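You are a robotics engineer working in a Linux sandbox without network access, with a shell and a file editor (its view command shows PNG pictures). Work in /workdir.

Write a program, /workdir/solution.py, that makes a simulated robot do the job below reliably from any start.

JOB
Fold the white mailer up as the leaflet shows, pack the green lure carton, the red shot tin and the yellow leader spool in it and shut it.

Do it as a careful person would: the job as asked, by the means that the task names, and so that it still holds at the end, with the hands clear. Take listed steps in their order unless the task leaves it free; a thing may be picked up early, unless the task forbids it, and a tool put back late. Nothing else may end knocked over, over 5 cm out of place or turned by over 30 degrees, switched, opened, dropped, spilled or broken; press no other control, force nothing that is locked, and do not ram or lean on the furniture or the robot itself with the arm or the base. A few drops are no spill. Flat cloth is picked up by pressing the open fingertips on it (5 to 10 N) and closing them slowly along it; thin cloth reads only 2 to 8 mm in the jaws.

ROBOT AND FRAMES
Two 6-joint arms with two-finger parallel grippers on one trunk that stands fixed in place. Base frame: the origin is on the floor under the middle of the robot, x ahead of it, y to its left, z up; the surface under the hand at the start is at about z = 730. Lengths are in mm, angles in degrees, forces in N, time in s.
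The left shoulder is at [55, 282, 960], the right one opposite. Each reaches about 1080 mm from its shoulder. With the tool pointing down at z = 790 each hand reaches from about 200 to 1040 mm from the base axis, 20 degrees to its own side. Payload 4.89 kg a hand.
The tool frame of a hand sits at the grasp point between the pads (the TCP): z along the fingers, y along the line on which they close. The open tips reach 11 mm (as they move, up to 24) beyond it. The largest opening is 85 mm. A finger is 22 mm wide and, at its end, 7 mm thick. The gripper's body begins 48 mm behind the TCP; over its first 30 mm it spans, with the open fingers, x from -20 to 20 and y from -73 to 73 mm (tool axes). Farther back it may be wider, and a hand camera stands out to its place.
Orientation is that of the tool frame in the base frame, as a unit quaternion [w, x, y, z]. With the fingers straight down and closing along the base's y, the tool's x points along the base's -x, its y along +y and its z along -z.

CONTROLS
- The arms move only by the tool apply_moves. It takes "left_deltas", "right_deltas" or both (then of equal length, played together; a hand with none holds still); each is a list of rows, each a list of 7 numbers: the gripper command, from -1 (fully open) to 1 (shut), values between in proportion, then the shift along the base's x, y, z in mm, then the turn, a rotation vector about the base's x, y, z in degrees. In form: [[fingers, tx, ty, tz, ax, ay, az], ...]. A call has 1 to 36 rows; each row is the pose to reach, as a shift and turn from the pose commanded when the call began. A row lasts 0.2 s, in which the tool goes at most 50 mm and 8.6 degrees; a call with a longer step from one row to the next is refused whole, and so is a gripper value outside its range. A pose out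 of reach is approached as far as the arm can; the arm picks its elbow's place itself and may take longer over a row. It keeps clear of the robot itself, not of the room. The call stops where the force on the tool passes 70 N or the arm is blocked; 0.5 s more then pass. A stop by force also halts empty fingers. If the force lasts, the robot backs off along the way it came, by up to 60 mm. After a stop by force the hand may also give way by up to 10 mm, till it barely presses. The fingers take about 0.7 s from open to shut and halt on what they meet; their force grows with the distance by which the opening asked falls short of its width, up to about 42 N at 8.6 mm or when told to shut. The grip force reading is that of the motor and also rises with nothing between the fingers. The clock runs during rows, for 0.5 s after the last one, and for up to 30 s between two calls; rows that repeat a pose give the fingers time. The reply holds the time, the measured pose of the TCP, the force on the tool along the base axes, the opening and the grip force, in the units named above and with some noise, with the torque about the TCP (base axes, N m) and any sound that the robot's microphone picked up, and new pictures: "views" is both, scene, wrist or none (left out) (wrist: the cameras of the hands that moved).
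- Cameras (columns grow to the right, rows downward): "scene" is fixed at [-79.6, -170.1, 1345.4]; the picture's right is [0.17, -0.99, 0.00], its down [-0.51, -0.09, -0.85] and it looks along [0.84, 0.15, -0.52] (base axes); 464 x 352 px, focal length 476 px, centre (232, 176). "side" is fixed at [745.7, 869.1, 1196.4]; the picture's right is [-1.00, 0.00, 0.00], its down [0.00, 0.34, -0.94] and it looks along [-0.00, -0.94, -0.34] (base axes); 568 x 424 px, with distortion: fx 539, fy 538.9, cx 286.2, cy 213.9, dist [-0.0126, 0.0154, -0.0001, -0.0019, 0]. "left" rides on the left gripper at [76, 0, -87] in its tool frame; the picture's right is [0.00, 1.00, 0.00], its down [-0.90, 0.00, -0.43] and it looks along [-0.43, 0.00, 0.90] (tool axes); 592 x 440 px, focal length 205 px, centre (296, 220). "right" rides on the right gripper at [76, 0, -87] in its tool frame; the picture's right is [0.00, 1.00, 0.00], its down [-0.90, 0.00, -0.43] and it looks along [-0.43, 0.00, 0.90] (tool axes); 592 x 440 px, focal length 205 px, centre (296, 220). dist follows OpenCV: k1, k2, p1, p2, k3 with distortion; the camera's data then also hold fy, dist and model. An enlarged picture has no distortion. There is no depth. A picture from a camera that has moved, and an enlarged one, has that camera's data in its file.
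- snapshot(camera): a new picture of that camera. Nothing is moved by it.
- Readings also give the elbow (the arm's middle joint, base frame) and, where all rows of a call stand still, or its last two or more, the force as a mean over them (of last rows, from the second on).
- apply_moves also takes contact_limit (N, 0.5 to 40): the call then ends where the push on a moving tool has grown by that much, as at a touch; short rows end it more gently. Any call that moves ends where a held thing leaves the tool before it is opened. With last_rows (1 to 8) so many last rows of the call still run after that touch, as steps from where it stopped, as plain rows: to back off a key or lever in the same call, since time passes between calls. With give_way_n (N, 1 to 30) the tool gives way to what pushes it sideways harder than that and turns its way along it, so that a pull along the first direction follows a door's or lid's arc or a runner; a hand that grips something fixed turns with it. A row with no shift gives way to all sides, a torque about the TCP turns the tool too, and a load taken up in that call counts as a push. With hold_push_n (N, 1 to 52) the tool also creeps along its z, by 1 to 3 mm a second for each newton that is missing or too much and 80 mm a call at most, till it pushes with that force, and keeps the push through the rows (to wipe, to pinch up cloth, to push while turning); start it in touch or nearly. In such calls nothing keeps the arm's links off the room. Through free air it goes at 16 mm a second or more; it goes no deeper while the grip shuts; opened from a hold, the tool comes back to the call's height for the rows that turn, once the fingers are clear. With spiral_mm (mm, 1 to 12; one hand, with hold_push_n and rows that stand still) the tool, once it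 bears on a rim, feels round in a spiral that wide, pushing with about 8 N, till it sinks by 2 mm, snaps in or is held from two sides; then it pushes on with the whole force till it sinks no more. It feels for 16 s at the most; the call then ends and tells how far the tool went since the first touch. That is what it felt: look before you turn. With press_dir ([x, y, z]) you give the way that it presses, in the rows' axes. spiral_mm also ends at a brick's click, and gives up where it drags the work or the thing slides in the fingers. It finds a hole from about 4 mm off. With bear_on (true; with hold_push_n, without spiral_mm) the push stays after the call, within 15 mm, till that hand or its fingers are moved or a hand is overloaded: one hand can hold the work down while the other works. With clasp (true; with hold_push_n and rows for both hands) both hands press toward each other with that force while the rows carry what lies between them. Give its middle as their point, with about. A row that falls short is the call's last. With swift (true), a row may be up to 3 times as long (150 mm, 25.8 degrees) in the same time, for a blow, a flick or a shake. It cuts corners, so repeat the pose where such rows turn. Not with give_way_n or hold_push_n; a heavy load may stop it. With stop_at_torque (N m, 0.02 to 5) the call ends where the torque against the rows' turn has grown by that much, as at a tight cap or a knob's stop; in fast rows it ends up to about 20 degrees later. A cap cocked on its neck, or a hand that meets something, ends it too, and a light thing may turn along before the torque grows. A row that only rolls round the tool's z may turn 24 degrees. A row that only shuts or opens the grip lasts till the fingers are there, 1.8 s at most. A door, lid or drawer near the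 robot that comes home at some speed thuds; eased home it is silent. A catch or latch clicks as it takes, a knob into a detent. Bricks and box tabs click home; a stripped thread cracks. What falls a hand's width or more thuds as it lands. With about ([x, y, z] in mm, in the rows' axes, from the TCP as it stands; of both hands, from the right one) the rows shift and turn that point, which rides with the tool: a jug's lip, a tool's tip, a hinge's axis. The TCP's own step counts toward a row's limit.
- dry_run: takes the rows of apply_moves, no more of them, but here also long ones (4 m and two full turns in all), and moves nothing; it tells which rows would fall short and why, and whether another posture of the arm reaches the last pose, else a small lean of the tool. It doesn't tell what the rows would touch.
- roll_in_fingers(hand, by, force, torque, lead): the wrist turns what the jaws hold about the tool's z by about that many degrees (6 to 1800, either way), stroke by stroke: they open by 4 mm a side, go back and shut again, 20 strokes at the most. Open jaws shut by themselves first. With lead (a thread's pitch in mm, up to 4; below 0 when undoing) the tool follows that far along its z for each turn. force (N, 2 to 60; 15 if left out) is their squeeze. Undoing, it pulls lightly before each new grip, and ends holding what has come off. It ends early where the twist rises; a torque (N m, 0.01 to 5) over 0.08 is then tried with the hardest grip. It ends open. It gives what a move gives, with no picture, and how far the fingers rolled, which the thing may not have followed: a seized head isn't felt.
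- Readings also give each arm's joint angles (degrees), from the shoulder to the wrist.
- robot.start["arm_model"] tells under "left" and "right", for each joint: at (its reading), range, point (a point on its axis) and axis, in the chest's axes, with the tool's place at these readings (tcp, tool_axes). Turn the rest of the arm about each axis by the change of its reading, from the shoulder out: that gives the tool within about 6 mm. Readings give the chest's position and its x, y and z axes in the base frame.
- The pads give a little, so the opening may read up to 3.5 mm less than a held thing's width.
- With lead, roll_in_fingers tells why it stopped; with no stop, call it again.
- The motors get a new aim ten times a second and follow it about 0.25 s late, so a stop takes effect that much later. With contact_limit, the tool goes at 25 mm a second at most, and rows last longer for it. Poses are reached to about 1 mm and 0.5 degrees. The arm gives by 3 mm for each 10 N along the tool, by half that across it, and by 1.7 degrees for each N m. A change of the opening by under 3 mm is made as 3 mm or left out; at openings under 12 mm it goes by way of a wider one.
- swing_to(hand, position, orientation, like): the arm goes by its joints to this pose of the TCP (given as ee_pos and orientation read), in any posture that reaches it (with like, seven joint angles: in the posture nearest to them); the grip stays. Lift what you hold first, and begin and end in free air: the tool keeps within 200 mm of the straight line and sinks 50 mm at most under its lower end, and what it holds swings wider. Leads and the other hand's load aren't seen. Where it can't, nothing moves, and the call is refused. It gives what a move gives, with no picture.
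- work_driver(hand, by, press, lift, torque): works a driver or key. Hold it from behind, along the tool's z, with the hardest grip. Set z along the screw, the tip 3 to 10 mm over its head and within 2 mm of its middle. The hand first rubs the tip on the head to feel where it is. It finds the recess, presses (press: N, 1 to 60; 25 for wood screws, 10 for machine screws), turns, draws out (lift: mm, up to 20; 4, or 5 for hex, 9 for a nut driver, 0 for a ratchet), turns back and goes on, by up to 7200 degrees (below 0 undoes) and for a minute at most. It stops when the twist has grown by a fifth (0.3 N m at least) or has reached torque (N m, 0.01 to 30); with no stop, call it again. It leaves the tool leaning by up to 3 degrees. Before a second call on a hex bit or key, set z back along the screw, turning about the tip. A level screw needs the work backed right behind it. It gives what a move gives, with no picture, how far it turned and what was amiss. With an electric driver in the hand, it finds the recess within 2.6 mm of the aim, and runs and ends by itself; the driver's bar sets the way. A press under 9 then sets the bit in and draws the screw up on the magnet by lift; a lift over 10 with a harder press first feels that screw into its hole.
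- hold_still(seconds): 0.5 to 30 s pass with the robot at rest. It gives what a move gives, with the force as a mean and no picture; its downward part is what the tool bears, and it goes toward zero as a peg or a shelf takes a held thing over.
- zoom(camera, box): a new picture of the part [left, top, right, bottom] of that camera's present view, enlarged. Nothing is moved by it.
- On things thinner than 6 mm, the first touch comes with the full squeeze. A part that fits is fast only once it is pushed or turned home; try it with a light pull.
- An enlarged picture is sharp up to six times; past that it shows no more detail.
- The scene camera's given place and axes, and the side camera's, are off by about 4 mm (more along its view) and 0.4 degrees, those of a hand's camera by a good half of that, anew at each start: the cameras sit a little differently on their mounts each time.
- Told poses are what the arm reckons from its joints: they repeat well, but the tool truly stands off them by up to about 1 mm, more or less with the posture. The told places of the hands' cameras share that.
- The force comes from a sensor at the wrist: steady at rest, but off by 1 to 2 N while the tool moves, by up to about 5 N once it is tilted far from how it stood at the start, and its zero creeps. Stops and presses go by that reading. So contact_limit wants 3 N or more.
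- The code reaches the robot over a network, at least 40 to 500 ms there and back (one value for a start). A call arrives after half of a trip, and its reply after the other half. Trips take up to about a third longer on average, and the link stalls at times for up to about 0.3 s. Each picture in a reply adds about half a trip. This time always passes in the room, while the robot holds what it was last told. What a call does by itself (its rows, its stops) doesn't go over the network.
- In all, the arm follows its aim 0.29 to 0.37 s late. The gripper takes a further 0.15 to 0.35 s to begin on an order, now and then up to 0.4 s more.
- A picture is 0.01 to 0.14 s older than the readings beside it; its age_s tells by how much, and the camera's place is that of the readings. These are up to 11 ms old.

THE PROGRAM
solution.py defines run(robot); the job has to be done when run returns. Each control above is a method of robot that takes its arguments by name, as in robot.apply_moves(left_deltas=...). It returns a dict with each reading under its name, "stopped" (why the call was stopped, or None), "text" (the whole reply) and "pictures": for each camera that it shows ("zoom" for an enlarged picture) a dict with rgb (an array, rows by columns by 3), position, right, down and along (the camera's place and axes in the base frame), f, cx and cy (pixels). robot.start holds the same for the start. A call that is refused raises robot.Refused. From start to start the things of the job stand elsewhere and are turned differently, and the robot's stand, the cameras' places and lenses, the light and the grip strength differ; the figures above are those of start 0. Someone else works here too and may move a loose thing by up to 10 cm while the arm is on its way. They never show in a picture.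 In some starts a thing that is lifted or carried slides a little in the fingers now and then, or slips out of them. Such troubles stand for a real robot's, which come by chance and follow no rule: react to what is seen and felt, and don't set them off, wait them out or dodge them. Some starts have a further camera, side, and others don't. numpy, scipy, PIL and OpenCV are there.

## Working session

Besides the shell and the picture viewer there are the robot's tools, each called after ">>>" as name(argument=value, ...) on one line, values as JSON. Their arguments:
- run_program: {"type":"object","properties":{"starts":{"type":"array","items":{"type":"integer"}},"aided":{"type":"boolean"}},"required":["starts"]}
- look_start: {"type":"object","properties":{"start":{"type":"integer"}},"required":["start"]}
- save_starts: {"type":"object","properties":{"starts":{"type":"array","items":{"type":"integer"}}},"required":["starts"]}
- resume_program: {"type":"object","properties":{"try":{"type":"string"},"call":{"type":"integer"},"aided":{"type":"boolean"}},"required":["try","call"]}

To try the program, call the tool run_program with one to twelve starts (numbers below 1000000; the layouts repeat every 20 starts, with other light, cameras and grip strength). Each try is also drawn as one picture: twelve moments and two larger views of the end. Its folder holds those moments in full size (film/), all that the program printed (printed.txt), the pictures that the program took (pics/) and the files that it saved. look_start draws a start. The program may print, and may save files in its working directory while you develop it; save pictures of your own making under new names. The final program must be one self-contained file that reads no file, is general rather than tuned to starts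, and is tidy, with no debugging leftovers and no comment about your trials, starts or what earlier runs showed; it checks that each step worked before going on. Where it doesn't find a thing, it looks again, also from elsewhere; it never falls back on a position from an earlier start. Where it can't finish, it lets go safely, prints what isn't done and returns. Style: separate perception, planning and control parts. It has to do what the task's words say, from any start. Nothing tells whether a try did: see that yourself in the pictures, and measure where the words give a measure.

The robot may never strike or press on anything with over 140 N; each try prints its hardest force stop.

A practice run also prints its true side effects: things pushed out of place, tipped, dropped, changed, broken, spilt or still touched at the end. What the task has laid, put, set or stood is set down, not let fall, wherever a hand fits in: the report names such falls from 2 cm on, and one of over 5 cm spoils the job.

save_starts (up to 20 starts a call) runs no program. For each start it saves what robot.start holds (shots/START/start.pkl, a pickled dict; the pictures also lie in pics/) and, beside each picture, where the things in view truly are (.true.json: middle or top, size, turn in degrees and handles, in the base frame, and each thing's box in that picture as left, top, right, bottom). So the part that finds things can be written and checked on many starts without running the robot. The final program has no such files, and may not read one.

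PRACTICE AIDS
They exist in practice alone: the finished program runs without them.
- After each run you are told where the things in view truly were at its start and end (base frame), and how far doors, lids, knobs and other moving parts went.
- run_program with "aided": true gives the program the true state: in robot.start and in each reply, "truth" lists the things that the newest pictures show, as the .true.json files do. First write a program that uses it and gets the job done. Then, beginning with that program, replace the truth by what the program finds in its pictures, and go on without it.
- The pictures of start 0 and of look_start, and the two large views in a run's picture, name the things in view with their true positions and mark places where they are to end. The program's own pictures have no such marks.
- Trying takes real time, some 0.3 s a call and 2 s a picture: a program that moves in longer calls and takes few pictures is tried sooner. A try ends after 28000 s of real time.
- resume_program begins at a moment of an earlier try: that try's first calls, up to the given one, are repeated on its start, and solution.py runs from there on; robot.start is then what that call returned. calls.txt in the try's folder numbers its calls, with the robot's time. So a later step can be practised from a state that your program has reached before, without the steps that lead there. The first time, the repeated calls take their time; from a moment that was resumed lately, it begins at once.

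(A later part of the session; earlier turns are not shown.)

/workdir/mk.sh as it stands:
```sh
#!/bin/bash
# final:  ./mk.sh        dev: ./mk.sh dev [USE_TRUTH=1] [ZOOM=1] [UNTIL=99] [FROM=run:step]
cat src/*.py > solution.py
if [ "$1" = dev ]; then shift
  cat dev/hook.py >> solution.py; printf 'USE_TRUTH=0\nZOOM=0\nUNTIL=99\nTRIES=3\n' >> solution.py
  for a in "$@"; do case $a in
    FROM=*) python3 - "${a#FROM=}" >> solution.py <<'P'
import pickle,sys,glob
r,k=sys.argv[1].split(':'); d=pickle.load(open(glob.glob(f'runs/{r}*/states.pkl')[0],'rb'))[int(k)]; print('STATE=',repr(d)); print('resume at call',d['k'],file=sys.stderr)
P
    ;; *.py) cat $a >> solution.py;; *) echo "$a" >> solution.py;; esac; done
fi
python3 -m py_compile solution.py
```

```bash
cd /workdir; cat src/d_choose.py src/e_arms.py; cat dev/hook.py
```

```text
# ---- Where to work: reach and room -----------------------------------------------------------------------------------

def hand_balls(way):
    """Balls (middle, radius) that make up a hand: the fingers, their knuckles, the body, the camera, the wrist."""
    half = way.width / 2
    parts = [(0, s * y, back + shortfall(way.width) * (back < 50), radius) for s in (-1, 1) for y, back, radius in
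             ((half + 2, 8, 9), (half + 4, 30, 13), (22 + half / 2, 58, 18), (40 + half / 4, 80, 21))]
    parts += [(0, 0, 125, 44), (0, 0, 190, 46), (72, 0, 122, 34), (0, 0, WRIST, 62)]
    return [(*(way.tip + way.axes @ (x, y, -back)), radius) for x, y, back, radius in parts]


class Planner:
    """Rates paths by reach and by the room round them, and so chooses where the mailer is to stand."""

    NEAREST, FARTHEST = 294, 890        # the wrist's range from the axis of its arm
    ARM_OFFSET = 134                    # how far the wrist lies beside the plane of its arm
    ASKEW = 30                          # how far the mailer may stand turned against the table

    def __init__(self, start):
        chest = np.array(start['chest position'])
        self.shoulders = {side: chest + start['arm_model'][NAME[side]]['point'][0] for side in NAME}
        self.table, self.items = None, {}

    def strain(self, side, wrists):
        """By how much the worst of these wrist places is out of easy reach."""
        arm = wrists - self.shoulders[side]
        return np.maximum(overlap(np.linalg.norm(arm[..., :2], axis=-1), self.NEAREST),
                          overlap(self.FARTHEST - np.linalg.norm(arm, axis=-1), 0))

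    def within_reach(self, side, way, frame):
        """A pose in free air, shifted toward or away from the arm until it is in easy reach."""
        arm = frame.to_base(way.drawn_back(WRIST).tip) - self.shoulders[side]
        out = np.linalg.norm(arm[:2])
        wanted = np.clip(out, self.NEAREST, np.sqrt(self.FARTHEST ** 2 - arm[2] ** 2))
        return way.moved(*(vec(*arm[:2], 0) * (wanted / out - 1)) @ frame.axes)

    def rolls(self, side, path, place):
        """The wrist's roll along a path, and the heading that the camera has in the middle of the roll's range."""
        wrists = np.array([way.drawn_back(WRIST).tip for way in path])
        cameras = place(wrists + np.cross([way.axes[:, 1] for way in path], -Z)) - place(wrists)
        home = (self.shoulders[side] - place(wrists))[..., :2]
        aside = np.degrees(np.arcsin(np.minimum(self.ARM_OFFSET / np.linalg.norm(home, axis=-1), 1)))
        middle = bearing(home) - side * aside
        return wrap(bearing(cameras) - middle), middle

    def unwound(self, side, start, path, frame):
        """The path with a pose put in wherever the short way round would wind the wrist past its end."""
        rolls, middles = self.rolls(side, [start, *path], frame.to_base)
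        ways = []
        for last, way, turn in zip([start, *path], path, np.diff(rolls) + wrap(np.diff(middles))):
            if abs(turn) > 150:
                ways.append(Way((last.tip + way.tip) / 2, rot(Z, turn / 2) @ last.axes, way.width))
            ways.append(way)
        return ways

    def route(self, side, start, goal, frame):
        """The way to a pose through free air, bent where the straight one would leave the arm's easy reach."""
        stops = [start, *self.unwound(side, start, [goal], frame)]
        ways = [a.toward(b, share) for a, b in pairwise(stops) for share in (0.25, 0.5, 0.75, 1)]
        return [self.within_reach(side, way, frame) for way in ways[:-1]] + [goal]

    def from_items(self, points):
        gaps = [np.full(points.shape[:-1], np.inf)]
        for item, frame in self.items.items():
            x, y, z = np.moveaxis(abs(frame.from_base(points)), -1, 0)
            across = [np.hypot(x, y) - item.width / 2] if item.is_round else [x - item.length / 2, y - item.width / 2]
            gaps.append(box_distance(*across, z - item.height))
        return np.min(gaps, 0)

    def hand_cost(self, side, path, place):
        """The cost of a path that `place` takes to the base frame, in one or several ways."""
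        balls = np.array([ball for way in path for ball in hand_balls(way)])
        middles, radii = place(balls[:, :3]), balls[:, 3]
        trunk = box_distance(middles[..., 0] - 162, middles[..., 2] - TABLE - 100)
        behind, beside = self.table.from_neighbours(middles)
        bench = np.maximum(beside, middles[..., 2] - TABLE - 220)
        return (3 * self.strain(side, place(np.array([way.drawn_back(WRIST).tip for way in path])))
                + 2 * overlap(self.table.from_leaflet(middles) - radii, 12)
                + 2 * overlap(self.from_items(middles) - radii, 8) + 3 * overlap(trunk - radii, 10)
                + 0.5 * overlap(behind - radii, 0) + 2 * overlap(bench - radii, 0)
                + 2 * overlap(175 - abs(self.rolls(side, path, place)[0]), 18))

    def card_cost(self, states, place):
        card = place(np.vstack([card_points(angles) for angles in states]))
        floor = place(np.insert(PANELS['floor'].outline, 2, 0, 1))
        return (1.5 * overlap(self.from_items(card), 6) + overlap(self.table.from_leaflet(card), 8)
                + 3 * overlap(self.table.inside(floor), 12))

    def cost(self, frames, paths, states):
        def place(points):
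            return np.array([frame.to_base(points) for frame in frames])

        return self.card_cost(states, place) + sum(self.hand_cost(side, path, place) for side, path in paths.items())

    def best_stand(self, mailer, paths, states, may_turn=True):
        """The shift and turn by which the mailer is best slid for these paths and these sets of crease angles."""
        paths = {side: list({way.tip.tobytes(): way for way in path}.values()) for side, path in paths.items()}
        best = np.zeros(3)
        for steps, count in ((vec(36, 36, 16), 3), (vec(14, 14, 6), 2), (vec(6, 6, 3), 1)):
            moves = best + steps * (1, 1, may_turn) * (np.indices((2 * count + 1,) * 3).reshape(3, -1).T - count)
            halfway = [mailer.frame.moved(*move / 2) for move in moves]
            costs = (self.cost([mailer.frame.moved(*move) for move in moves], paths, states)
                     + self.cost(halfway, {}, [mailer.angles]) / 2
                     + 0.05 * np.hypot(*moves.T[:2]) + 0.15 * abs(moves[:, 2]) + 3 * moves.any(1)
                     + np.maximum(abs(wrap(mailer.frame.yaw + moves[:, 2] - self.table.frame.yaw)) - self.ASKEW, 0))
            best = moves[costs.argmin()]
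        return best

    def best_grasp(self, item, place, mailer, height, tried):
        """The left hand's grasp of an item that lies at `place`, unlike those tried, and its turn in the mailer."""
        def cost(grasp, turn):
            take, put = grasp.way.in_base(place), in_mailer(grasp, turn, height).opened(grasp.span + 6)
            rolls, _ = self.rolls(LEFT, [take, put.in_base(mailer.frame)], np.asarray)
            balls = np.array(hand_balls(take.out_of_base(mailer.frame)) + hand_balls(put))
            return (self.hand_cost(LEFT, [take, take.moved(0, 0, CARRY_LOW)], np.asarray) + grasp.effort
                    + 3 * self.strain(LEFT, mailer.frame.to_base(put.drawn_back(WRIST).tip)[None])
                    + 2 * overlap(from_tray(balls[:, :3]) - balls[:, 3], 0)
                    + 2 * overlap(175 - abs(rolls), 20) + 0.04 * abs(rolls[0] - rolls[1])
                    + sum(max(15 - np.linalg.norm(take.turn_to(old)), 0) for old in tried))

        return min(product(item_grasps(item), (0, 180)), key=lambda choice: cost(*choice))


def from_tray(points):
    """Distance from the walls of the folded mailer and from its lid, which leans back."""
    x, y, z = abs(points[:, 0]), points[:, 1], points[:, 2]
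    walls = np.maximum(box_distance(x - 96, abs(y) - 58, z - 66), -box_distance(x - 84, abs(y) - 54))
    _, inward, radius = ((points - LID_HINGE) @ lid_turn(120)).T
    return np.minimum(walls, box_distance(x - 135, abs(inward) - 2, abs(radius - 83) - 83))


def overlap(gaps, margin):
    """By how much the least of the gaps falls short of a margin."""
    return np.maximum(margin - gaps.min(-1), 0)


# ======================================================================================================================
# Control: the arms
# ======================================================================================================================

class Failure(Exception):
    """A step that could not be done."""


class Arms:
    """Plays paths on the robot and reads its senses. `aims` holds the commanded poses, in the base frame."""

    def __init__(self, robot):
        self.robot, self.reply, self.heard = robot, robot.start, ''
        self.aims = {side: self.measured(side) for side in NAME}

    def width(self, side):
        return self.reply[f'{NAME[side]}_grip_width']

    def pinching(self, side):
        """Whether the jaws are shut on one to three layers of card."""
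        return 1.2 < self.width(side) < 13.5

    def force(self, side):
        return np.array(self.reply[f'{NAME[side]}_wrist_force'])

    def measured(self, side):
        axes = Rotation.from_quat(np.roll(self.reply[f'{NAME[side]}_orientation'], -1)).as_matrix()
        return Way(self.reply[f'{NAME[side]}_ee_pos'] + TIP * axes[:, 2], axes, min(self.width(side), 85))

    def aim(self, side, frame):
        return self.aims[side].out_of_base(frame)

    def take_stock(self, side):
        """Takes the measured pose as the commanded one, as the robot does after a stop."""
        self.aims[side] = self.measured(side).opened(self.aims[side].width)

    def rows(self, paths, step, turn):
        """Splits paths of the base frame into rows that the hands play together."""
        rows, last = {side: [] for side in paths}, dict(self.aims)
        for index in range(max(map(len, paths.values()), default=0)):
            goals = {side: path[min(index, len(path) - 1)] for side, path in paths.items()}
            needed = [np.linalg.norm(change) for side, goal in goals.items()
                      for change in ((goal.tip - last[side].tip) / step, last[side].turn_to(goal) / turn)]
            count = int(np.ceil(max(*needed, 0.5) - 1e-6))
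            for side, goal in goals.items():
                rows[side] += [last[side].toward(goal, (k + 1) / count) for k in range(count)]
            last |= goals
        return rows

    def send(self, rows, **options):
        for side, ways in rows.items():
            aim = self.aims[side]
            options[f'{NAME[side]}_deltas'] = [
                vec(np.clip(1 - 2 * way.width / 85, -1, 1), *(way.tcp() - aim.tcp()), *aim.turn_to(way)).tolist()
                for way in ways]
        self.reply = self.robot.apply_moves(**options)
        self.heard += self.reply.get('heard') or ''
        self.aims |= {side: ways[-1] for side, ways in rows.items()}

    def move(self, frame, paths, step=40, turn=8, carrying=False, **options):
        """Plays paths given in a frame, `step` mm a row at most. Tells whether a touch or a lost load ended them."""
        rows = self.rows({side: [way.in_base(frame) for way in path] for side, path in paths.items()}, step, turn)
        while rows and all(rows.values()):
            self.send({side: ways[:36] for side, ways in rows.items()}, **options)
            text = self.reply['text']
            if not self.reply['stopped'] and 'out of reach' not in text:
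                rows = {side: ways[36:] for side, ways in rows.items()}
                continue
            row = re.search(r'(?:stopped in|arm can:) row (\d+)', text)
            played = int(row.group(1)) if row else 1
            for side, ways in rows.items():
                self.aims[side] = self.measured(side).opened(ways[played - 1].width)
            if 'as much as was asked' in text or (carrying and 'left the tool' in text):
                return True
            if 'left the tool' not in text:
                raise Failure('an arm could not follow its path')
            rows = self.rows({side: ways[played - 1:] for side, ways in rows.items()}, 45, 8.5)
        return False

    def press(self, side, force):
        """Presses straight down and keeps pressing while the other hand works."""
        self.send({side: [self.aims[side]] * 5}, hold_push_n=force, bear_on=True, press_dir=[0, 0, -1])
        self.take_stock(side)

    def lift_off(self, side, frame):
        """Ends a press."""
        self.move(frame, {side: [self.aim(side, frame).moved(0, 0, rise) for rise in (25, 30, 30)]}, 45)
        self.take_stock(side)

    def look(self, *cameras):
        return [View(camera, self.robot.snapshot(camera=camera)['pictures'][camera]) for camera in cameras]


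# ---------------------------------------------------------------- dev hook
import pickle, base64, zlib, traceback
np.set_printoptions(precision=1, suppress=True, linewidth=200)
CREASE={'back wall':'back','front wall':'front','lid':'lid','tuck flap':'tuck'}
for _s in ('left','right'): CREASE|={f'{_s} {a}':f'{_s} {b}' for a,b in (('front ear','front ear'),('back ear','back ear'),('lid wing','wing'),('outer wall','outer'),('wall top','top'),('inner wall','inner'))}
def short(n): return ''.join(w[0] for w in n.split()).upper() if ' ' in n else n[:2]
class _LC:
    def look_closer(self, view, centre, radius, mount):
        """An enlarged picture of what lies round a point in a fixed camera's view."""
        size = vec(*view.blue.shape[::-1])
        half = np.minimum(size / 2, size / size[1] * radius * view.data['f'] / np.linalg.norm(centre - view.position))
        middle = np.clip(view.project(centre, mount), half, size - half)
        box = [int(v) for v in (*(middle - half), *(middle + half))]
        return View(view.camera, self.robot.zoom(camera=view.camera, box=box)['pictures']['zoom'])
Arms.look_closer=_LC.look_closer
class Spy:
    def __init__(s,r,k=0): s._r=r; s.k=k; s.moved=-1; s.truth={}; s.t=r.start.get('time_s',0); s.note(r.start); s.log=open('moves.txt','w')
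    def note(s,rep):
        for t in rep.get('truth') or []: s.truth[t['name']]=(t,s.k)
    def __getattr__(s,n):
        v=getattr(s._r,n)
        if n in ('start','Refused'): return v
        def f(**kw):
            s.k+=1; rep=v(**kw); s.note(rep); s.t=rep.get('time_s',s.t)
            if n=='apply_moves':
                s.moved=s.k; x=[l[:230] for l in rep['text'].split('\n') if 'out of reach' in l or l.startswith('stopped')]
                m=f'   !{s.k} '+(rep.get('heard') or '')+' '.join(x)
                if x or rep.get('heard'): s.log.write(m+'\n')
                if x and 'as much as was asked' not in x[0] and not('left the tool' in x[0] and s.step[:4] in('lock','shut')) or rep.get('heard') not in (None,'','click, click'): print(m[:170])
            return rep
        return f
    def fresh(s): return {n:t for n,(t,k) in s.truth.items() if k>getattr(s,'moved',-1)}
def true_mailer(T,old):
    P=[];B=[]; ang={CREASE[n[13:]]:t['now'] for n,t in T.items() if n[13:] in CREASE and 'now' in t}
    for n,loc in (('back wall',(0,HY)),('front wall',(0,-HY)),('right outer wall',(HX,0)),('left outer wall',(-HX,0))):
        if 'white mailer '+n in T: P.append(loc); B.append(T['white mailer '+n]['pivot'][:2])
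    if 'white mailer' in T: P.append((0,0)); B.append(T['white mailer']['centre'][:2])
    if len(P)<3: return Mailer(old.frame,old.angles|ang),ang
    P=np.array(P,float);B=np.array(B,float);a=P-P.mean(0);b=B-B.mean(0)
    th=np.degrees(np.arctan2((a[:,0]*b[:,1]-a[:,1]*b[:,0]).sum(),(a*b).sum()))
    return Mailer(Frame(*(B.mean(0)-rot(Z,th)[:2,:2]@P.mean(0)),th),old.angles|ang),ang
def fr(f): return (f.x,f.y,f.yaw)
def show(a): return ' '.join(f'{short(n)}{v:.0f}' for n,v in a.items() if abs(v)>1.5)
def dump_state(job):
    P=job.planner; t=P.table
    d=dict(frame=fr(job.mailer.frame),angles=job.mailer.angles,mounts=job.eyes.mounts,aims={s:tuple(w) for s,w in job.arms.aims.items()},stack=job.stack,
      items={i.name:fr(f) for i,f in P.items.items()},shoulders=P.shoulders,table=dict(frame=fr(t.frame),low=t.low,high=t.high,leaflet=t.leaflet,glow=t.grid.low),
      reply={k:v for k,v in job.arms.reply.items() if k not in('pictures','truth','arm_model')},first=[(v.camera,{k:(x if k!='rgb' else np.zeros_like(x)) for k,x in v.data.items()}) for v in job.first_views])
    return base64.b64encode(zlib.compress(pickle.dumps(d))).decode()
def load_state(robot,txt):
    d=pickle.loads(zlib.decompress(base64.b64decode(txt))); job=DevJob.__new__(DevJob)
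    job.arms=Arms.__new__(Arms); job.arms.robot=robot; job.arms.reply=d['reply']; job.arms.heard=''; job.arms.aims={s:Way(*w) for s,w in d['aims'].items()}
    job.eyes=Eyes(); job.eyes.mounts=d['mounts']; P=job.planner=Planner.__new__(Planner); P.shoulders=d['shoulders']; P.items={i:Frame(*d['items'][i.name]) for i in ITEMS if i.name in d['items']}
    t=P.table=Table.__new__(Table); x=d['table']; t.frame=Frame(*x['frame']); t.low,t.high,t.leaflet=x['low'],x['high'],x['leaflet']; t.grid=Grid(x['glow'],x['glow']+1400,4)
    job.mailer=Mailer(Frame(*d['frame']),d['angles']); job.stack=d['stack']; job.taken_from=None; job.tried=[]; job.stand=Frame(*d['frame']); job.grips={}; job.first_views=[View(*v) for v in d['first']]
    return job
class DevJob(Job):
    def move(self,paths,step=40,**o):
        try: return Job.move(self,paths,step,**o)
        finally:
            A=self.arms; R=A.robot; F=self.mailer.frame
            R.log.write(f'{R.k} t{R.t:.1f} '+' | '.join(f"{NAME[s][0]}{'*' if s in paths else ' '}{A.measured(s).out_of_base(F).tip} e{A.measured(s).out_of_base(F).tip-A.aim(s,F).tip} F{A.force(s)@F.axes} w{A.width(s)}" for s in NAME)+'\n'); R.log.flush()
    def slide_for(self,*a):
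        f=self.mailer.frame; Job.slide_for(self,*a)
        if f is not self.mailer.frame: self.arms.robot.log.write(f'   slide {f.offset(self.mailer.frame).round()}\n')
    def inspect(self,*creases,**kw):
        R=self.arms.robot; old=Mailer(self.mailer.frame,self.mailer.angles); views=[]; look=self.arms.look
        def spy_look(*c): v=look(*c); views.extend(v); return v
        self.arms.look=spy_look; out=None
        try:
            if USE_TRUTH: self.arms.look('left','right')
            else: out=Job.inspect(self,*creases,**kw)
        finally: del self.arms.look
        if ZOOM:
            sc=[v for v in self.first_views if v.camera=='scene'][0]; views.append(self.arms.look_closer(sc,old.frame.to_base(vec(0,30,70)),170,np.zeros(6)))
        true,ang=true_mailer(R.fresh(),old)
        pickle.dump(dict(views=[(v.camera,v.data) for v in views],old=(fr(old.frame),old.angles),true=(fr(true.frame),true.angles),seen=ang,mounts=self.eyes.mounts,creases=creases,step=R.step,things=R.fresh()),open(f'look{R.k:03d}.pkl','wb'))
        msg=f'   look{R.k} reckon{true.frame.offset(old.frame)}'
        if USE_TRUTH: self.mailer=true; out=old.frame.distance(true.frame)
        else: msg+=f' | vision{true.frame.offset(self.mailer.frame)} '+' '.join(f'{short(c)}{self.mailer.angles.get(c,0):.0f}({ang.get(c,np.nan):.0f})' for c in sorted({*creases,*old.loose()}))+f' a{self.eyes.agreement(self.mailer,views[:2]):.2f}'
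        R.log.write(msg+' || '+show(ang)+'\n')
        odd=true.frame.distance(old.frame)>5 or true.frame.distance(self.mailer.frame)>4 or any(abs(ang[c]-self.mailer.angles[c])>6 or abs(ang[c]-old.angles.get(c,0))>8 for c in {*creases,*old.loose()} if c in ang)
        if odd: print(msg)
        return out
_in_tray=Eyes.in_tray
def in_tray_spy(self,item,views,frame):
    pts=frame.to_base(Grid((-84,-54),(84,54),3).at(30)-TABLE*Z)
    open('tray.txt','a').write(item.name+' '+' '.join(f'{v.camera} {self.from_above(v,pts)[item.colour].mean():.3f}' for v in views)+'\n')
    return _in_tray(self,item,views,frame)
Eyes.in_tray=in_tray_spy
def run(robot):
    st=globals().get('STATE'); R=Spy(robot,st['k'] if st else 0); job=load_state(R,st['state']) if st else DevJob(R); states={}; marks=[]
    for i,(name,step) in enumerate(job.steps()):
        if st and i<st['step']: continue
        if i>=UNTIL: break
        R.step=name
        if job.mailer:
            states[i]=dict(k=R.k,step=i,state=dump_state(job)); pickle.dump(states,open('states.pkl','wb'))
        R.log.write(f'--- {i} {name}\n'); marks.append(f'{i}@{R.k}')
        for left in range(TRIES-1,-1,-1):
            try: step(); break
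            except Exception as e:
                print('FAILED',name,R.k,repr(e)[:200],[f'{f.name}:{f.lineno}' for f in traceback.extract_tb(e.__traceback__)][1:])
                if job.mailer:
                    vs=job.arms.look('scene','left','right'); t,a=true_mailer(R.fresh(),job.mailer); print('   now',t.frame.offset(job.mailer.frame),show(a),[job.arms.width(s) for s in NAME])
                if not isinstance(e,(Failure,robot.Refused)) or not left: print(*marks); return
                with suppress(Failure,robot.Refused): job.withdraw()
    print(*marks)
    print('END',R.k,R.t)
def resumed(robot,k,**aims):
    R=Spy(robot,k); job=load_state(R,STATE['state']); R.step='exp'
    if 'left_ee_pos' in robot.start: job.arms.reply=robot.start
    for s in NAME:
        if NAME[s] in aims: job.arms.aims[s]=aims[NAME[s]].in_base(job.mailer.frame)
    return job
def peek(job,tag,cams=('scene',),only=''):
    A=job.arms; A.look(*cams); t,a=true_mailer(A.robot.fresh(),job.mailer); F=job.mailer.frame
    print(tag,f'@{A.robot.k}',F.offset(t.frame),' '.join(f'{short(n)}{v:.1f}' for n,v in a.items() if only in n and abs(v)>1.5),'|',' | '.join(f"{A.measured(s).out_of_base(F).tip} F{A.force(s)@F.axes} w{A.width(s)}" for s in NAME))
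def closeup(job,point,radius=90,cam='scene'):
    v=[v for v in job.first_views if v.camera==cam][0]; return job.arms.look_closer(v,job.mailer.frame.to_base(point),radius,np.zeros(6))
```

```bash
cd /workdir; sed -n 1,260p src/f_job.py
```

```text
# ======================================================================================================================
# Control: the job, step by step. Each step checks its result, and can be begun again if that is not right.
# ======================================================================================================================

def joined(*legs):
    return [way for leg in legs for way in leg]


def require(condition, trouble):
    if not condition:
        raise Failure(trouble)


class Job:
    def __init__(self, robot):
        self.arms, self.eyes, self.planner = Arms(robot), Eyes(), Planner(robot.start)
        self.first_views = [View(camera, picture) for camera, picture in robot.start['pictures'].items()]
        self.mailer = None
        self.grips = {}             # the poses in which hands hold the tray
        self.stand = None           # the frame in which the tray was left for packing
        self.stack = 2 * MID        # the height of what is packed
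        self.tried = []             # the poses, in the base frame, in which the present item has been tried
        self.taken_from = None      # while an item is held: the pose, in the base frame, in which it was grasped

    def steps(self):
        return [('finding the mailer', self.survey),
                ('raising the front wall', self.raise_front),
                ('creasing the back wall', self.swing_floor),
                ('raising the back wall', self.raise_back),
                ('folding the right ears', lambda: self.fold_ears(RIGHT)),
                ('locking the right wall', lambda: self.lock_side(RIGHT)),
                ('changing hands', self.change_hands),
                ('folding the left ears', lambda: self.fold_ears(LEFT)),
                ('locking the left wall', lambda: self.lock_side(LEFT)),
                ('setting the tray ready', self.set_ready),
                *((f'packing the {item.name}', lambda item=item: self.pack(item)) for item in ITEMS),
                ('folding the left wing', lambda: self.fold_wing(LEFT)),
                ('folding the right wing', lambda: self.fold_wing(RIGHT)),
                ('folding the tuck flap', self.fold_tuck),
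                ('shutting the lid', self.shut_lid)]

    # ---- Moving, looking, holding

    def move(self, paths, step=40, **options):
        frame = self.mailer.frame
        paths = {side: self.planner.unwound(side, self.aim(side), path, frame) for side, path in paths.items()}
        return self.arms.move(frame, paths, step, **options)

    def rest_at(self, poses):
        """Takes hands to poses in free air, or as near as they easily reach, and lets them settle."""
        frame = self.mailer.frame
        goals = {side: self.planner.within_reach(side, way, frame) for side, way in poses.items()}
        self.move({side: self.route(side, self.aim(side), goal) + [goal] for side, goal in goals.items()}, 45)

    def route(self, side, *stops):
        return joined(*(self.planner.route(side, a, b, self.mailer.frame) for a, b in pairwise(stops)))

    def aim(self, side):
        return self.arms.aim(side, self.mailer.frame)

    def angle(self, crease):
        return self.mailer.angles.get(crease, 0)

    def inspect(self, *creases, trust=0):
        """Looks at the mailer, above all at the named creases. Gives how far it was from where it should be.

        Up to a distance of `trust` the old frame is kept, for views that tell the frame less well than the hands do.
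        """
        old, views = self.mailer.frame, self.arms.look('left', 'right')
        self.mailer = self.eyes.track(self.mailer, views, creases)
        distance = old.distance(self.mailer.frame)
        if distance < trust:
            self.mailer.frame = old
        return distance

    def overlook(self, *creases):
        """Inspects the mailer from above with the hands that are free, following it if it has been moved."""
        for _ in range(3):
            self.rest_at({side: OVER[side] for side in NAME if not self.arms.pinching(side)})
            if self.inspect(*creases) < 15:
                return
        raise Failure('the mailer is not to be made out')

    def let_go(self, side):
        self.grips.pop(side, None)
        free = self.aim(side).opened(min(self.arms.width(side) + 22, 85))
        self.move({side: [free] * 3 + [free.drawn_back(65)]})

    def hold(self, side):
        """Makes sure that a hand holds the mailer: the left by the front wall, the right by the right wall."""
        if not self.arms.pinching(side):
            self.overlook(*['front'] * (side == LEFT))
            self.move({side: front_grasp(self.angle('front')) if side == LEFT else side_grasp(RIGHT)})
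            require(self.arms.pinching(side), 'the fingers did not catch the wall')
            self.mailer.angles['front'] = 90
        self.grips[side] = self.aim(side)

    def slide_for(self, side, paths, *states):
        """The hand that holds the mailer slides it to where the next paths have reach and room."""
        shift = self.planner.best_stand(self.mailer, paths, (self.mailer.angles, *states))
        if shift.any():
            frame = self.mailer.frame
            escort = [self.planner.within_reach(-side, way, frame) for way in slide(OVER[-side], *shift)]
            self.move({side: slide(self.aim(side), *shift), -side: escort})
            self.mailer.frame = frame.moved(*shift)
            require(self.arms.pinching(side), 'the mailer slipped from the fingers')
            self.inspect()

    def withdraw(self):
        """Puts down what is held, lets go and lifts the hands clear; the one that holds the mailer comes last."""
        frame = self.mailer.frame if self.mailer else Frame(0, 0, 0)
        for side in NAME:
            self.arms.take_stock(side)
        if self.taken_from:
            held, back = self.aim(LEFT), self.taken_from.out_of_base(frame)
            with suppress(Failure):
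                high = self.route(LEFT, held, held.at_height(100), back.at_height(100))
                self.carry(high + [back.moved(0, 0, 9)], 25)
        if self.taken_from:
            self.set_down()
        for side in sorted(NAME, key=lambda side: side in self.grips):
            grip, width = self.grips.pop(side, None), self.arms.width(side)
            if grip and self.arms.pinching(side):
                self.move({side: [grip] * 2}, 15)
            free = self.arms.aim(side, frame).opened(min(width + 22, 85) if width > 1.2 else 0)
            clear = free.drawn_back(45)
            high = clear.moved(0, 0, np.clip(200 - clear.tip[2], 0, 120))
            self.arms.move(frame, {side: [free] * 3 + [clear, self.planner.within_reach(side, high, frame)]}, 20)
            self.arms.take_stock(side)

    # ---- The flat blank

    def spot_blank(self, views):
        """Updates the flat blank's frame from the views. Gives how far it was from the old one, inf if it is unseen."""
        old, close = self.mailer, [view for view in views if view.camera in NAME.values()]
        found = old and self.eyes.fit(old, close, reaches=(10, 5, 2.5))
        if not found or self.eyes.agreement(found, close) < 0.75:
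            found = self.eyes.fit(Mailer(self.eyes.find_blank(views)), close, reaches=(14, 8, 4, 2.5))
        if self.eyes.agreement(found, close) < 0.55:
            return np.inf
        self.mailer = found
        return old.frame.distance(found.frame) if old else 0

    def survey(self):
        """Finds the blank, looks at it from two sides to learn the cameras' mounts, and maps the table."""
        self.mailer = None
        self.spot_blank(self.first_views)
        for x, z in ((450, 330), (620, 380)):
            if self.mailer is None:
                self.arms.move(Frame(0, 0, 0), {side: [at(x, -170 * side, z, LEFTWARD, width=85)] * 2 for side in NAME})
                self.spot_blank(self.arms.look('left', 'right', 'scene'))
        for _ in range(4 if self.mailer else 0):
            views, shifts = [], []
            for poses in SURVEY:
                self.rest_at(poses)
                views += self.arms.look('left', 'right')
                shifts.append(self.spot_blank(views[-2:]))
            if shifts[0] < np.inf and shifts[1] < 12:
                self.mailer = self.eyes.fit(self.mailer, views, calibrate=True)
                views += [view for view in self.first_views if view.camera != 'side']
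                self.planner.table = Table(self.eyes, views, self.mailer.frame)
                return self.note_items(views)
        raise Failure('the blank is not to be seen')

    def note_items(self, views):
        found = {item: self.eyes.find_item(item, views, self.planner.table) for item in ITEMS}
        self.planner.items |= {item: frame for item, frame in found.items() if frame}

    def pin_blank(self):
        """Presses the blank's floor to the table where the left hand can work on it, and measures it there."""
        lift = front_lift()
        paths = {LEFT: joined(*lift, [floor_swing(FRONT_GRIP, 98, 12)]), RIGHT: [PRESS_FLOOR, PRESS_BACK]}
        for _ in range(6):
            self.rest_at({LEFT: lift[0][0], RIGHT: PRESS_FLOOR.moved(0, 0, 80)})
            if self.spot_blank(self.arms.look('left', 'right')) > 15:
                self.rest_at(SURVEY[0])
                self.spot_blank(self.arms.look('left', 'right', 'scene'))
                continue
            if self.planner.cost([self.mailer.frame], paths, [{}])[0] > 45:
                shift = self.planner.best_stand(self.mailer, paths, [{}], may_turn=False)
                if np.linalg.norm(shift) > 12:
                    self.drag_blank(*shift[:2])
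                    continue
            self.move({RIGHT: [PRESS_FLOOR]}, 30)
            self.arms.press(RIGHT, 27)
            if self.spot_blank(self.arms.look('left')) < 15:
                return
            self.arms.lift_off(RIGHT, self.mailer.frame)
        raise Failure('the blank could not be pinned down')

    def drag_blank(self, dx, dy):
        self.rest_at({LEFT: OVER[LEFT].moved(-60, -40, 0), RIGHT: DRAG.moved(0, 0, 70)})
        self.move({RIGHT: [DRAG]}, 30)
        self.arms.press(RIGHT, 12)
        self.move({RIGHT: [self.aim(RIGHT).moved(dx, dy, 0)]}, 10, hold_push_n=12, press_dir=[0, 0, -1])
        self.arms.take_stock(RIGHT)
        self.arms.lift_off(RIGHT, self.mailer.frame)
        self.mailer.frame = self.mailer.frame.moved(dx, dy)

    # ---- Front and back wall

    def raise_front(self):
        if 'front' in self.mailer.angles:
            self.overlook('front')
            if self.angle('front') > 28:
                return self.hold(LEFT)
        self.pin_blank()
        self.mailer.angles['front'] = 0
        for leg, step in zip(front_lift(), (30, 4, 12, 16)):
            self.move({LEFT: leg}, step)
        self.arms.lift_off(RIGHT, self.mailer.frame)
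        require(self.arms.pinching(LEFT), 'the fingers did not catch the front wall')
        self.mailer.angles['front'] = 90

    def swing_floor(self):
        """With the back wall pressed to the table, the floor is swung up, so that the back wall keeps a set."""
        self.hold(LEFT)
        if self.angle('back') > 20:
            return

        def swing(lean, *angles):
            return [floor_swing(grip, angle, lean) for angle in angles]

        frame, grip = self.mailer.frame, self.aim(LEFT)
        lean = min((-10, -4, 2, 8, 14, 20),
                   key=lambda lean: 0.1 * lean + self.planner.hand_cost(LEFT, swing(lean, 30, 60, 98), frame.to_base))
        self.move({RIGHT: [PRESS_BACK.moved(0, 0, 20), PRESS_BACK]}, 30)
        self.arms.press(RIGHT, 30)
        self.move({LEFT: swing(lean, *np.linspace(0, 98, 11)[1:], *[98] * 6, 85, 72, 58, 45)}, 30)
        self.arms.lift_off(RIGHT, frame)
        self.move({RIGHT: [at(185, 110, 90, RIGHTWARD, 10), at(195, 100, 190, RIGHTWARD)]}, 45)
        self.move({LEFT: swing(lean, 34, 22, 11, 0)}, 25)
        self.mailer.angles['back'] = 39
        self.overlook('back')
        require(self.angle('back') > 20, 'the back wall took no set')

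    def raise_back(self):
        """The back wall is folded far over, while the left hand's knuckle bends the lid backward, out of the way."""
        self.hold(LEFT)
        raised = {'back': 86, 'lid': -37, part('back ear', LEFT): -35, part('back ear', RIGHT): -35}
        approach, lift, over, release = back_fold(self.angle('back'))
        if self.angle('lid') < -10:
            approach, lift = release[:1:-1], []
        grip = self.aim(LEFT)
        self.slide_for(LEFT, {LEFT: [leaned(grip, 25), grip], RIGHT: joined(approach, lift, over, release)}, raised)
        grip = self.aim(LEFT)
        self.move({LEFT: [leaned(grip, 25)], RIGHT: approach}, 45)
        self.move({RIGHT: lift + over[:1]}, 22)
        self.move({RIGHT: over[1:]}, 15)
        self.move({LEFT: [leaned(grip, -3)] * 4}, turn=5)
        self.deepen_back_fold()
        self.move({LEFT: [leaned(grip, -3)] * 4 + [grip]}, turn=5)
        self.move({RIGHT: release}, 30)
        self.mailer.angles |= raised
        self.overlook('back', 'lid')
        require(self.angle('back') > 79, 'the back wall does not stay upright')

    def deepen_back_fold(self):
```

```bash
cd /workdir; sed -n 260,500p src/f_job.py; cat dev/shake.py
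```

```text
    def deepen_back_fold(self):
        """Pushes on until the fingertips, which give way to the crease, have truly gone far enough round."""
        asked = BACK_OVERFOLD
        for _ in range(6):
            _, y, z = self.arms.measured(RIGHT).out_of_base(self.mailer.frame).tip
            missing = 157 - np.degrees(np.arctan2(z - MID, y - HY))
            if missing < 1 or np.linalg.norm(self.arms.force(RIGHT)) > 50:
                return
            asked += min(missing + 1, 5)
            self.move({RIGHT: [on_back(56, asked, 4, 34)] * 4})

    # ---- Ears and side walls

    def fold_ears(self, side):
        self.hold(-side)
        legs = side_raise(side, self.aim(-side))
        working = joined(back_ear(side), front_ear(side), *(leg[0] for leg in legs), *side_roll(side, 80))
        self.slide_for(-side, {side: working, -side: joined(*(leg[1] for leg in legs))})
        self.move({side: back_ear(side)[:4]})
        self.move({side: back_ear(side)[4:] + front_ear(side)}, 23)
        ears = {part('back ear', side): 92, part('front ear', side): 90}
        self.mailer.angles |= ears
        self.inspect(*ears)
        require(min(map(self.angle, ears)) > 80, 'an ear does not stay folded')

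    def lock_side(self, side):
        self.hold(-side)
        for (working, holding), step in zip(side_raise(side, self.aim(-side)), (40, 16, 17)):
            self.move({side: working, -side: holding}, step)
        self.arms.heard = ''
        for leg in (*side_roll(side, self.aim(side).tip[2]), side_seat(side, 29)):
            self.move({side: leg}, 12)
        for offset in (0, 2, -2):
            if self.arms.heard.count('click') < 2:
                seat = [way.moved(offset, 0, 0) for way in side_seat(side, 40)]
                self.move({side: [holding_side(side).moved(0, 0, -8).opened(15)] * 4 + [seat[0].opened(15)] + seat}, 12)
        self.move({side: side_top(side)}, 25)
        self.arms.press(side, 29)
        self.arms.lift_off(side, self.mailer.frame)
        require('click' in self.arms.heard, 'the tabs did not click home')
        self.mailer.angles |= {part(kind, side): 90 for kind in ('outer', 'top', 'inner')} | {'back': 88}

    def change_hands(self):
        self.hold(RIGHT)
        if self.arms.pinching(LEFT):
            self.let_go(LEFT)
        self.overlook()
        self.note_items(self.arms.look('left'))

    # ---- Packing

    def set_ready(self):
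        """Slides the tray to where the lid can be worked on, and lets go of it."""
        self.hold(RIGHT)
        self.overlook()
        self.note_items(self.arms.look('left'))
        self.slide_for(RIGHT, {
            RIGHT: joined(tuck_grasp(RIGHT, 128, 60), [holding_tuck(RIGHT, 78)], *wing_fold(RIGHT, 78), BACKSTOP),
            LEFT: joined(*wing_fold(LEFT, 85), tuck_grasp(LEFT, 78, 40), *tuck_fold(), *lid_shut(80, 56))})
        self.let_go(RIGHT)
        self.overlook()
        self.stand = self.mailer.frame

    def keep_ready(self, *creases):
        """Inspects the loose tray, and sets it ready again if it has been moved."""
        self.overlook(*creases)
        if self.stand.distance(self.mailer.frame) > 25:
            self.set_ready()

    def look_for(self, item):
        """Looks at an item from close above, and for it from elsewhere if it is not there. Gives its frame."""
        table = self.planner.table
        spots = [self.planner.items.get(item)] + [table.frame.moved(x, table.low[1] + 130) for x in (-300, -480, -120)]
        for spot in filter(None, spots):
            for _ in range(3):
                inward = max(75 - table.from_neighbours(spot.origin)[1], 0) * table.frame.axes[:, 0]
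                x, y, _ = self.mailer.frame.from_base(spot.origin + inward)
                self.rest_at({LEFT: at(x, y + 10, 110, FORWARD, 0, -12, 85)})
                found = self.eyes.find_item(item, self.arms.look('left'), table)
                if found and found.gap(spot) < 45:
                    return found
                spot = found or self.eyes.find_item(item, self.arms.look('right', 'scene'), table)
                if not spot:
                    break
        raise Failure('it is not to be seen')

    def take(self, item):
        """Takes an item off the table. Gives the pose in which it is to be let go."""
        planned = None
        for _ in range(4):
            planned, before = self.look_for(item), planned
            self.planner.items.pop(item, None)
            grasp, turn = self.planner.best_grasp(item, planned, self.mailer, self.stack, self.tried)
            self.planner.items[item] = planned
            self.tried.append(grasp.way.in_base(planned))
            grip = self.tried[-1].out_of_base(self.mailer.frame)
            self.move({LEFT: self.route(LEFT, self.aim(LEFT), grip.moved(0, 0, 70)) + [grip.moved(0, 0, 35)] * 2}, 45)
            place = self.eyes.find_item(item, self.arms.look('left'), self.planner.table)
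            if not place and before and before.gap(planned) < 5:
                place = planned
            if place and place.gap(planned) < 15:
                turned = 0 if item.is_round else wrap(place.yaw - planned.yaw, 180)
                grip = grasp.way.in_base(Frame(place.x, place.y, planned.yaw + turned)).out_of_base(self.mailer.frame)
                if not self.move({LEFT: [grip.moved(0, 0, 22), grip]}, 5, contact_limit=6):
                    self.move({LEFT: [grip.opened(grasp.span - 9)] * 4})
                    if abs(self.arms.width(LEFT) - grasp.span + 1.5) < 4.5:
                        self.taken_from = self.arms.aims[LEFT]
                        return in_mailer(grasp, turn, self.stack)
                    self.move({LEFT: [grip] * 3})
            self.move({LEFT: [grip.moved(0, 0, 90)]})
        raise Failure('it could not be grasped')

    def carry(self, path, step):
        """Moves with the item that is held, and makes sure that it still is."""
        width = self.arms.width(LEFT)
        if self.move({LEFT: path}, step, carrying=True) or self.arms.width(LEFT) < width - 5:
            self.taken_from = None
            raise Failure('it slipped from the fingers')

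    def set_down(self):
        """Lowers the held item until it touches, and opens the jaws."""
        held, self.taken_from = self.aim(LEFT), None
        self.move({LEFT: [held.at_height(-4)]}, 3, carrying=True, contact_limit=6)
        self.move({LEFT: [self.aim(LEFT).opened(held.width + 15)] * 3})

    def is_packed(self, item):
        return self.eyes.in_tray(item, self.arms.look('left', 'right'), self.mailer.frame)

    def pack(self, item):
        """Lays an item on top of those that are packed, carrying it low for as long as it can be."""
        self.keep_ready()
        if not self.is_packed(item):
            put = self.take(item)
            start, over = self.aim(LEFT), put.moved(0, 0, CARRY_HIGH - self.stack)
            beside = over.moved(-170, -10, 0)
            lifted = start.moved(0, 0, CARRY_LOW)
            route = [lifted, *self.route(LEFT, lifted, beside.moved(-5, 0, CARRY_LOW - CARRY_HIGH)), beside]
            self.carry(route if start.tip[0] < -190 else [start.moved(0, 0, CARRY_HIGH)], 35)
            for _ in range(3):
                self.carry(self.route(LEFT, self.aim(LEFT), over) + [over], 35)
                if self.inspect() < 8:
                    break
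            self.carry([over, put.moved(0, 0, 9)], 20)
            self.set_down()
            self.move({LEFT: [self.aim(LEFT).moved(0, 0, 105 - self.stack)] * 2}, 25)
            require(self.is_packed(item), 'it is not in the tray')
        self.stack += item.height
        self.planner.items.pop(item, None)
        self.tried = []

    # ---- The lid

    def hold_lid(self, side, lid):
        """Makes sure that this hand, and not the other, holds the lid at an angle, by the tuck flap."""
        if self.arms.pinching(-side) and not self.arms.pinching(side):
            grasp = tuck_grasp(side, lid, 40)
            self.move({-side: [holding_tuck(-side, lid, 0, 3)], side: [TOWARD_TUCK.on(side), grasp[0]]})
            self.move({side: grasp})
        elif not self.arms.pinching(side):
            self.keep_ready('lid', part('wing', LEFT), part('wing', RIGHT))
            self.move({side: [TOWARD_LID.on(side)] + tuck_grasp(side, 90 - self.angle('lid'), 60)[:2]})
            require(self.inspect() < 15, 'the mailer has been moved')
            now = 90 - self.angle('lid')
            self.move({side: tuck_grasp(side, now, 60)})
            require(self.arms.pinching(side), 'the fingers did not catch the tuck flap')
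            self.move({side: [holding_tuck(side, angle, 0, 3) for angle in np.linspace(now, lid, 6)[1:]]}, 25)
        require(self.arms.pinching(side), 'the fingers did not catch the tuck flap')
        self.mailer.angles |= {'back': 91, 'lid': 88 - lid}
        if self.arms.pinching(-side):
            free = self.aim(-side).opened(40)
            self.move({side: [holding_tuck(side, lid, 0, 3)], -side: [free] * 3 + tuck_grasp(-side, lid, 40)[:1]})

    def fold_wing(self, side):
        lid, wing = 85 if side == LEFT else 78, part('wing', side)
        self.hold_lid(-side, lid)
        for leg, step in zip(wing_fold(side, lid, self.angle(wing)), (40, 25, 30)):
            self.move({side: leg}, step)
        self.mailer.angles[wing] = 94
        self.rest_at({side: BESIDE_LID.on(side)})
        self.inspect(wing, trust=12)
        require(self.angle(wing) > 82, 'the wing does not stay folded')

    def fold_tuck(self):
        """The right hand stands behind the mailer as a backstop, while the left twists the tuck flap in."""
        self.hold_lid(LEFT, 78)
        self.move({RIGHT: BACKSTOP})
        for leg, step in zip(tuck_fold(), (20, 25)):
            self.move({LEFT: leg}, step)
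        self.mailer.frame = self.mailer.frame.moved(0, BACKSTOP_PLAY)
        self.mailer.angles |= {'back': 90, 'lid': 6, 'tuck': 56}
        self.inspect_lid()
        require(self.angle('tuck') > 35, 'the tuck flap does not stay folded')

    def inspect_lid(self):
        self.rest_at({LEFT: BEFORE_LID})
        require(self.inspect('lid', 'tuck', trust=12) < 12, 'the mailer has been moved')

    def shut_lid(self):
        if self.aim(RIGHT).tip[2] > 80:
            self.overlook('lid')
            if self.angle('lid') > 85:
                return
            self.move({RIGHT: BACKSTOP[:-1] + [BACKSTOP[-1].moved(0, -BACKSTOP_PLAY, 0)]})
            self.inspect_lid()
        approach, steer, press = lid_shut(min(90 - self.angle('lid'), 80), self.angle('tuck'))
        self.move({LEFT: approach})
        self.move({LEFT: steer}, 12)
        self.move({LEFT: press}, 10)
        self.move({LEFT: [press[-1].moved(0, 0, 60)], RIGHT: BACKSTOP[-2:-1]})
        self.move({RIGHT: [BACKSTOP[1].moved(30, 0, 40)]})
        self.mailer.angles |= {'back': 91, 'lid': 91, 'tuck': 90}
        self.overlook('lid')
        if self.angle('lid') < 85:
            self.mailer.angles['tuck'] = 48
            raise Failure('the lid does not stay shut')


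def run(robot):
    job = Job(robot)
    steps, troubles = job.steps(), (Failure, robot.Refused)
    for index, (name, step) in enumerate(steps):
        for _ in range(4):
            try:
                step()
                break
            except troubles as trouble:
                print(f'Trouble while {name}: {trouble}.')
            with suppress(*troubles):
                job.withdraw()
        else:
            print(f'Not done: {", ".join(name for name, _ in steps[index:])}.')
            return
    print('The mailer is folded, packed and shut.')
RNG=None
def pick(job,tray):
    F=job.mailer.frame
    for _ in range(400):
        a=RNG.uniform(0,360); d=heading(a)*RNG.uniform(70,100); m=(d[0],d[1],RNG.uniform(-15,15)*tray); G=F.moved(*m)
        if job.planner.card_cost([job.mailer.angles],G.to_base)>3: continue
        if job.planner.hand_cost(RIGHT,[holding_side(RIGHT) if tray else DRAG],G.to_base)<25: return m
    return (0,0,0)
def shove(job):
    F=job.mailer.frame; m=pick(job,True); print('SHOVE',job.arms.robot.k,np.round(m))
    job.move({RIGHT:side_grasp(RIGHT)}); job.move({RIGHT:slide(job.aim(RIGHT),*m)}); job.let_go(RIGHT); job.rest_at({RIGHT:OVER[RIGHT]})
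class Shaken(DevJob):
    done=set()
    def once(s,k):
        if k in s.done: return False
        s.done.add(k); return True
    def raise_front(s):
        global RNG
        if s.once('blank'):
            RNG=np.random.default_rng(int(s.mailer.frame.x)); F=s.mailer.frame; m=pick(s,False); print('DRAG',np.round(m)); s.drag_blank(*m[:2]); s.mailer.frame=F; s.rest_at(SURVEY[1])
        Job.raise_front(s)
    def look_for(s,item):
        if item is ITEMS[0] and s.once('a') and item in s.planner.items: s.planner.items[item]=s.planner.items[item].moved(*heading(RNG.uniform(0,360))[:2]*95,30)
        f=Job.look_for(s,item)
        if item is ITEMS[2] and s.once('b'): f=Frame(*(f.origin+s.planner.table.frame.axes@heading(RNG.uniform(-90,30))*70)[:2],0)
        return f
    def take(s,item):
        put=Job.take(s,item)
        if item is ITEMS[1] and s.once('c'): shove(s)
        return put
    def fold_wing(s,side):
        if s.once('d'): s.overlook(); shove(s)
        Job.fold_wing(s,side)
DevJob=Shaken
```

```bash
cd /workdir; ./mk.sh dev TRIES=4 && cp -r src tmp/src_056
```

```text
(no output)
```

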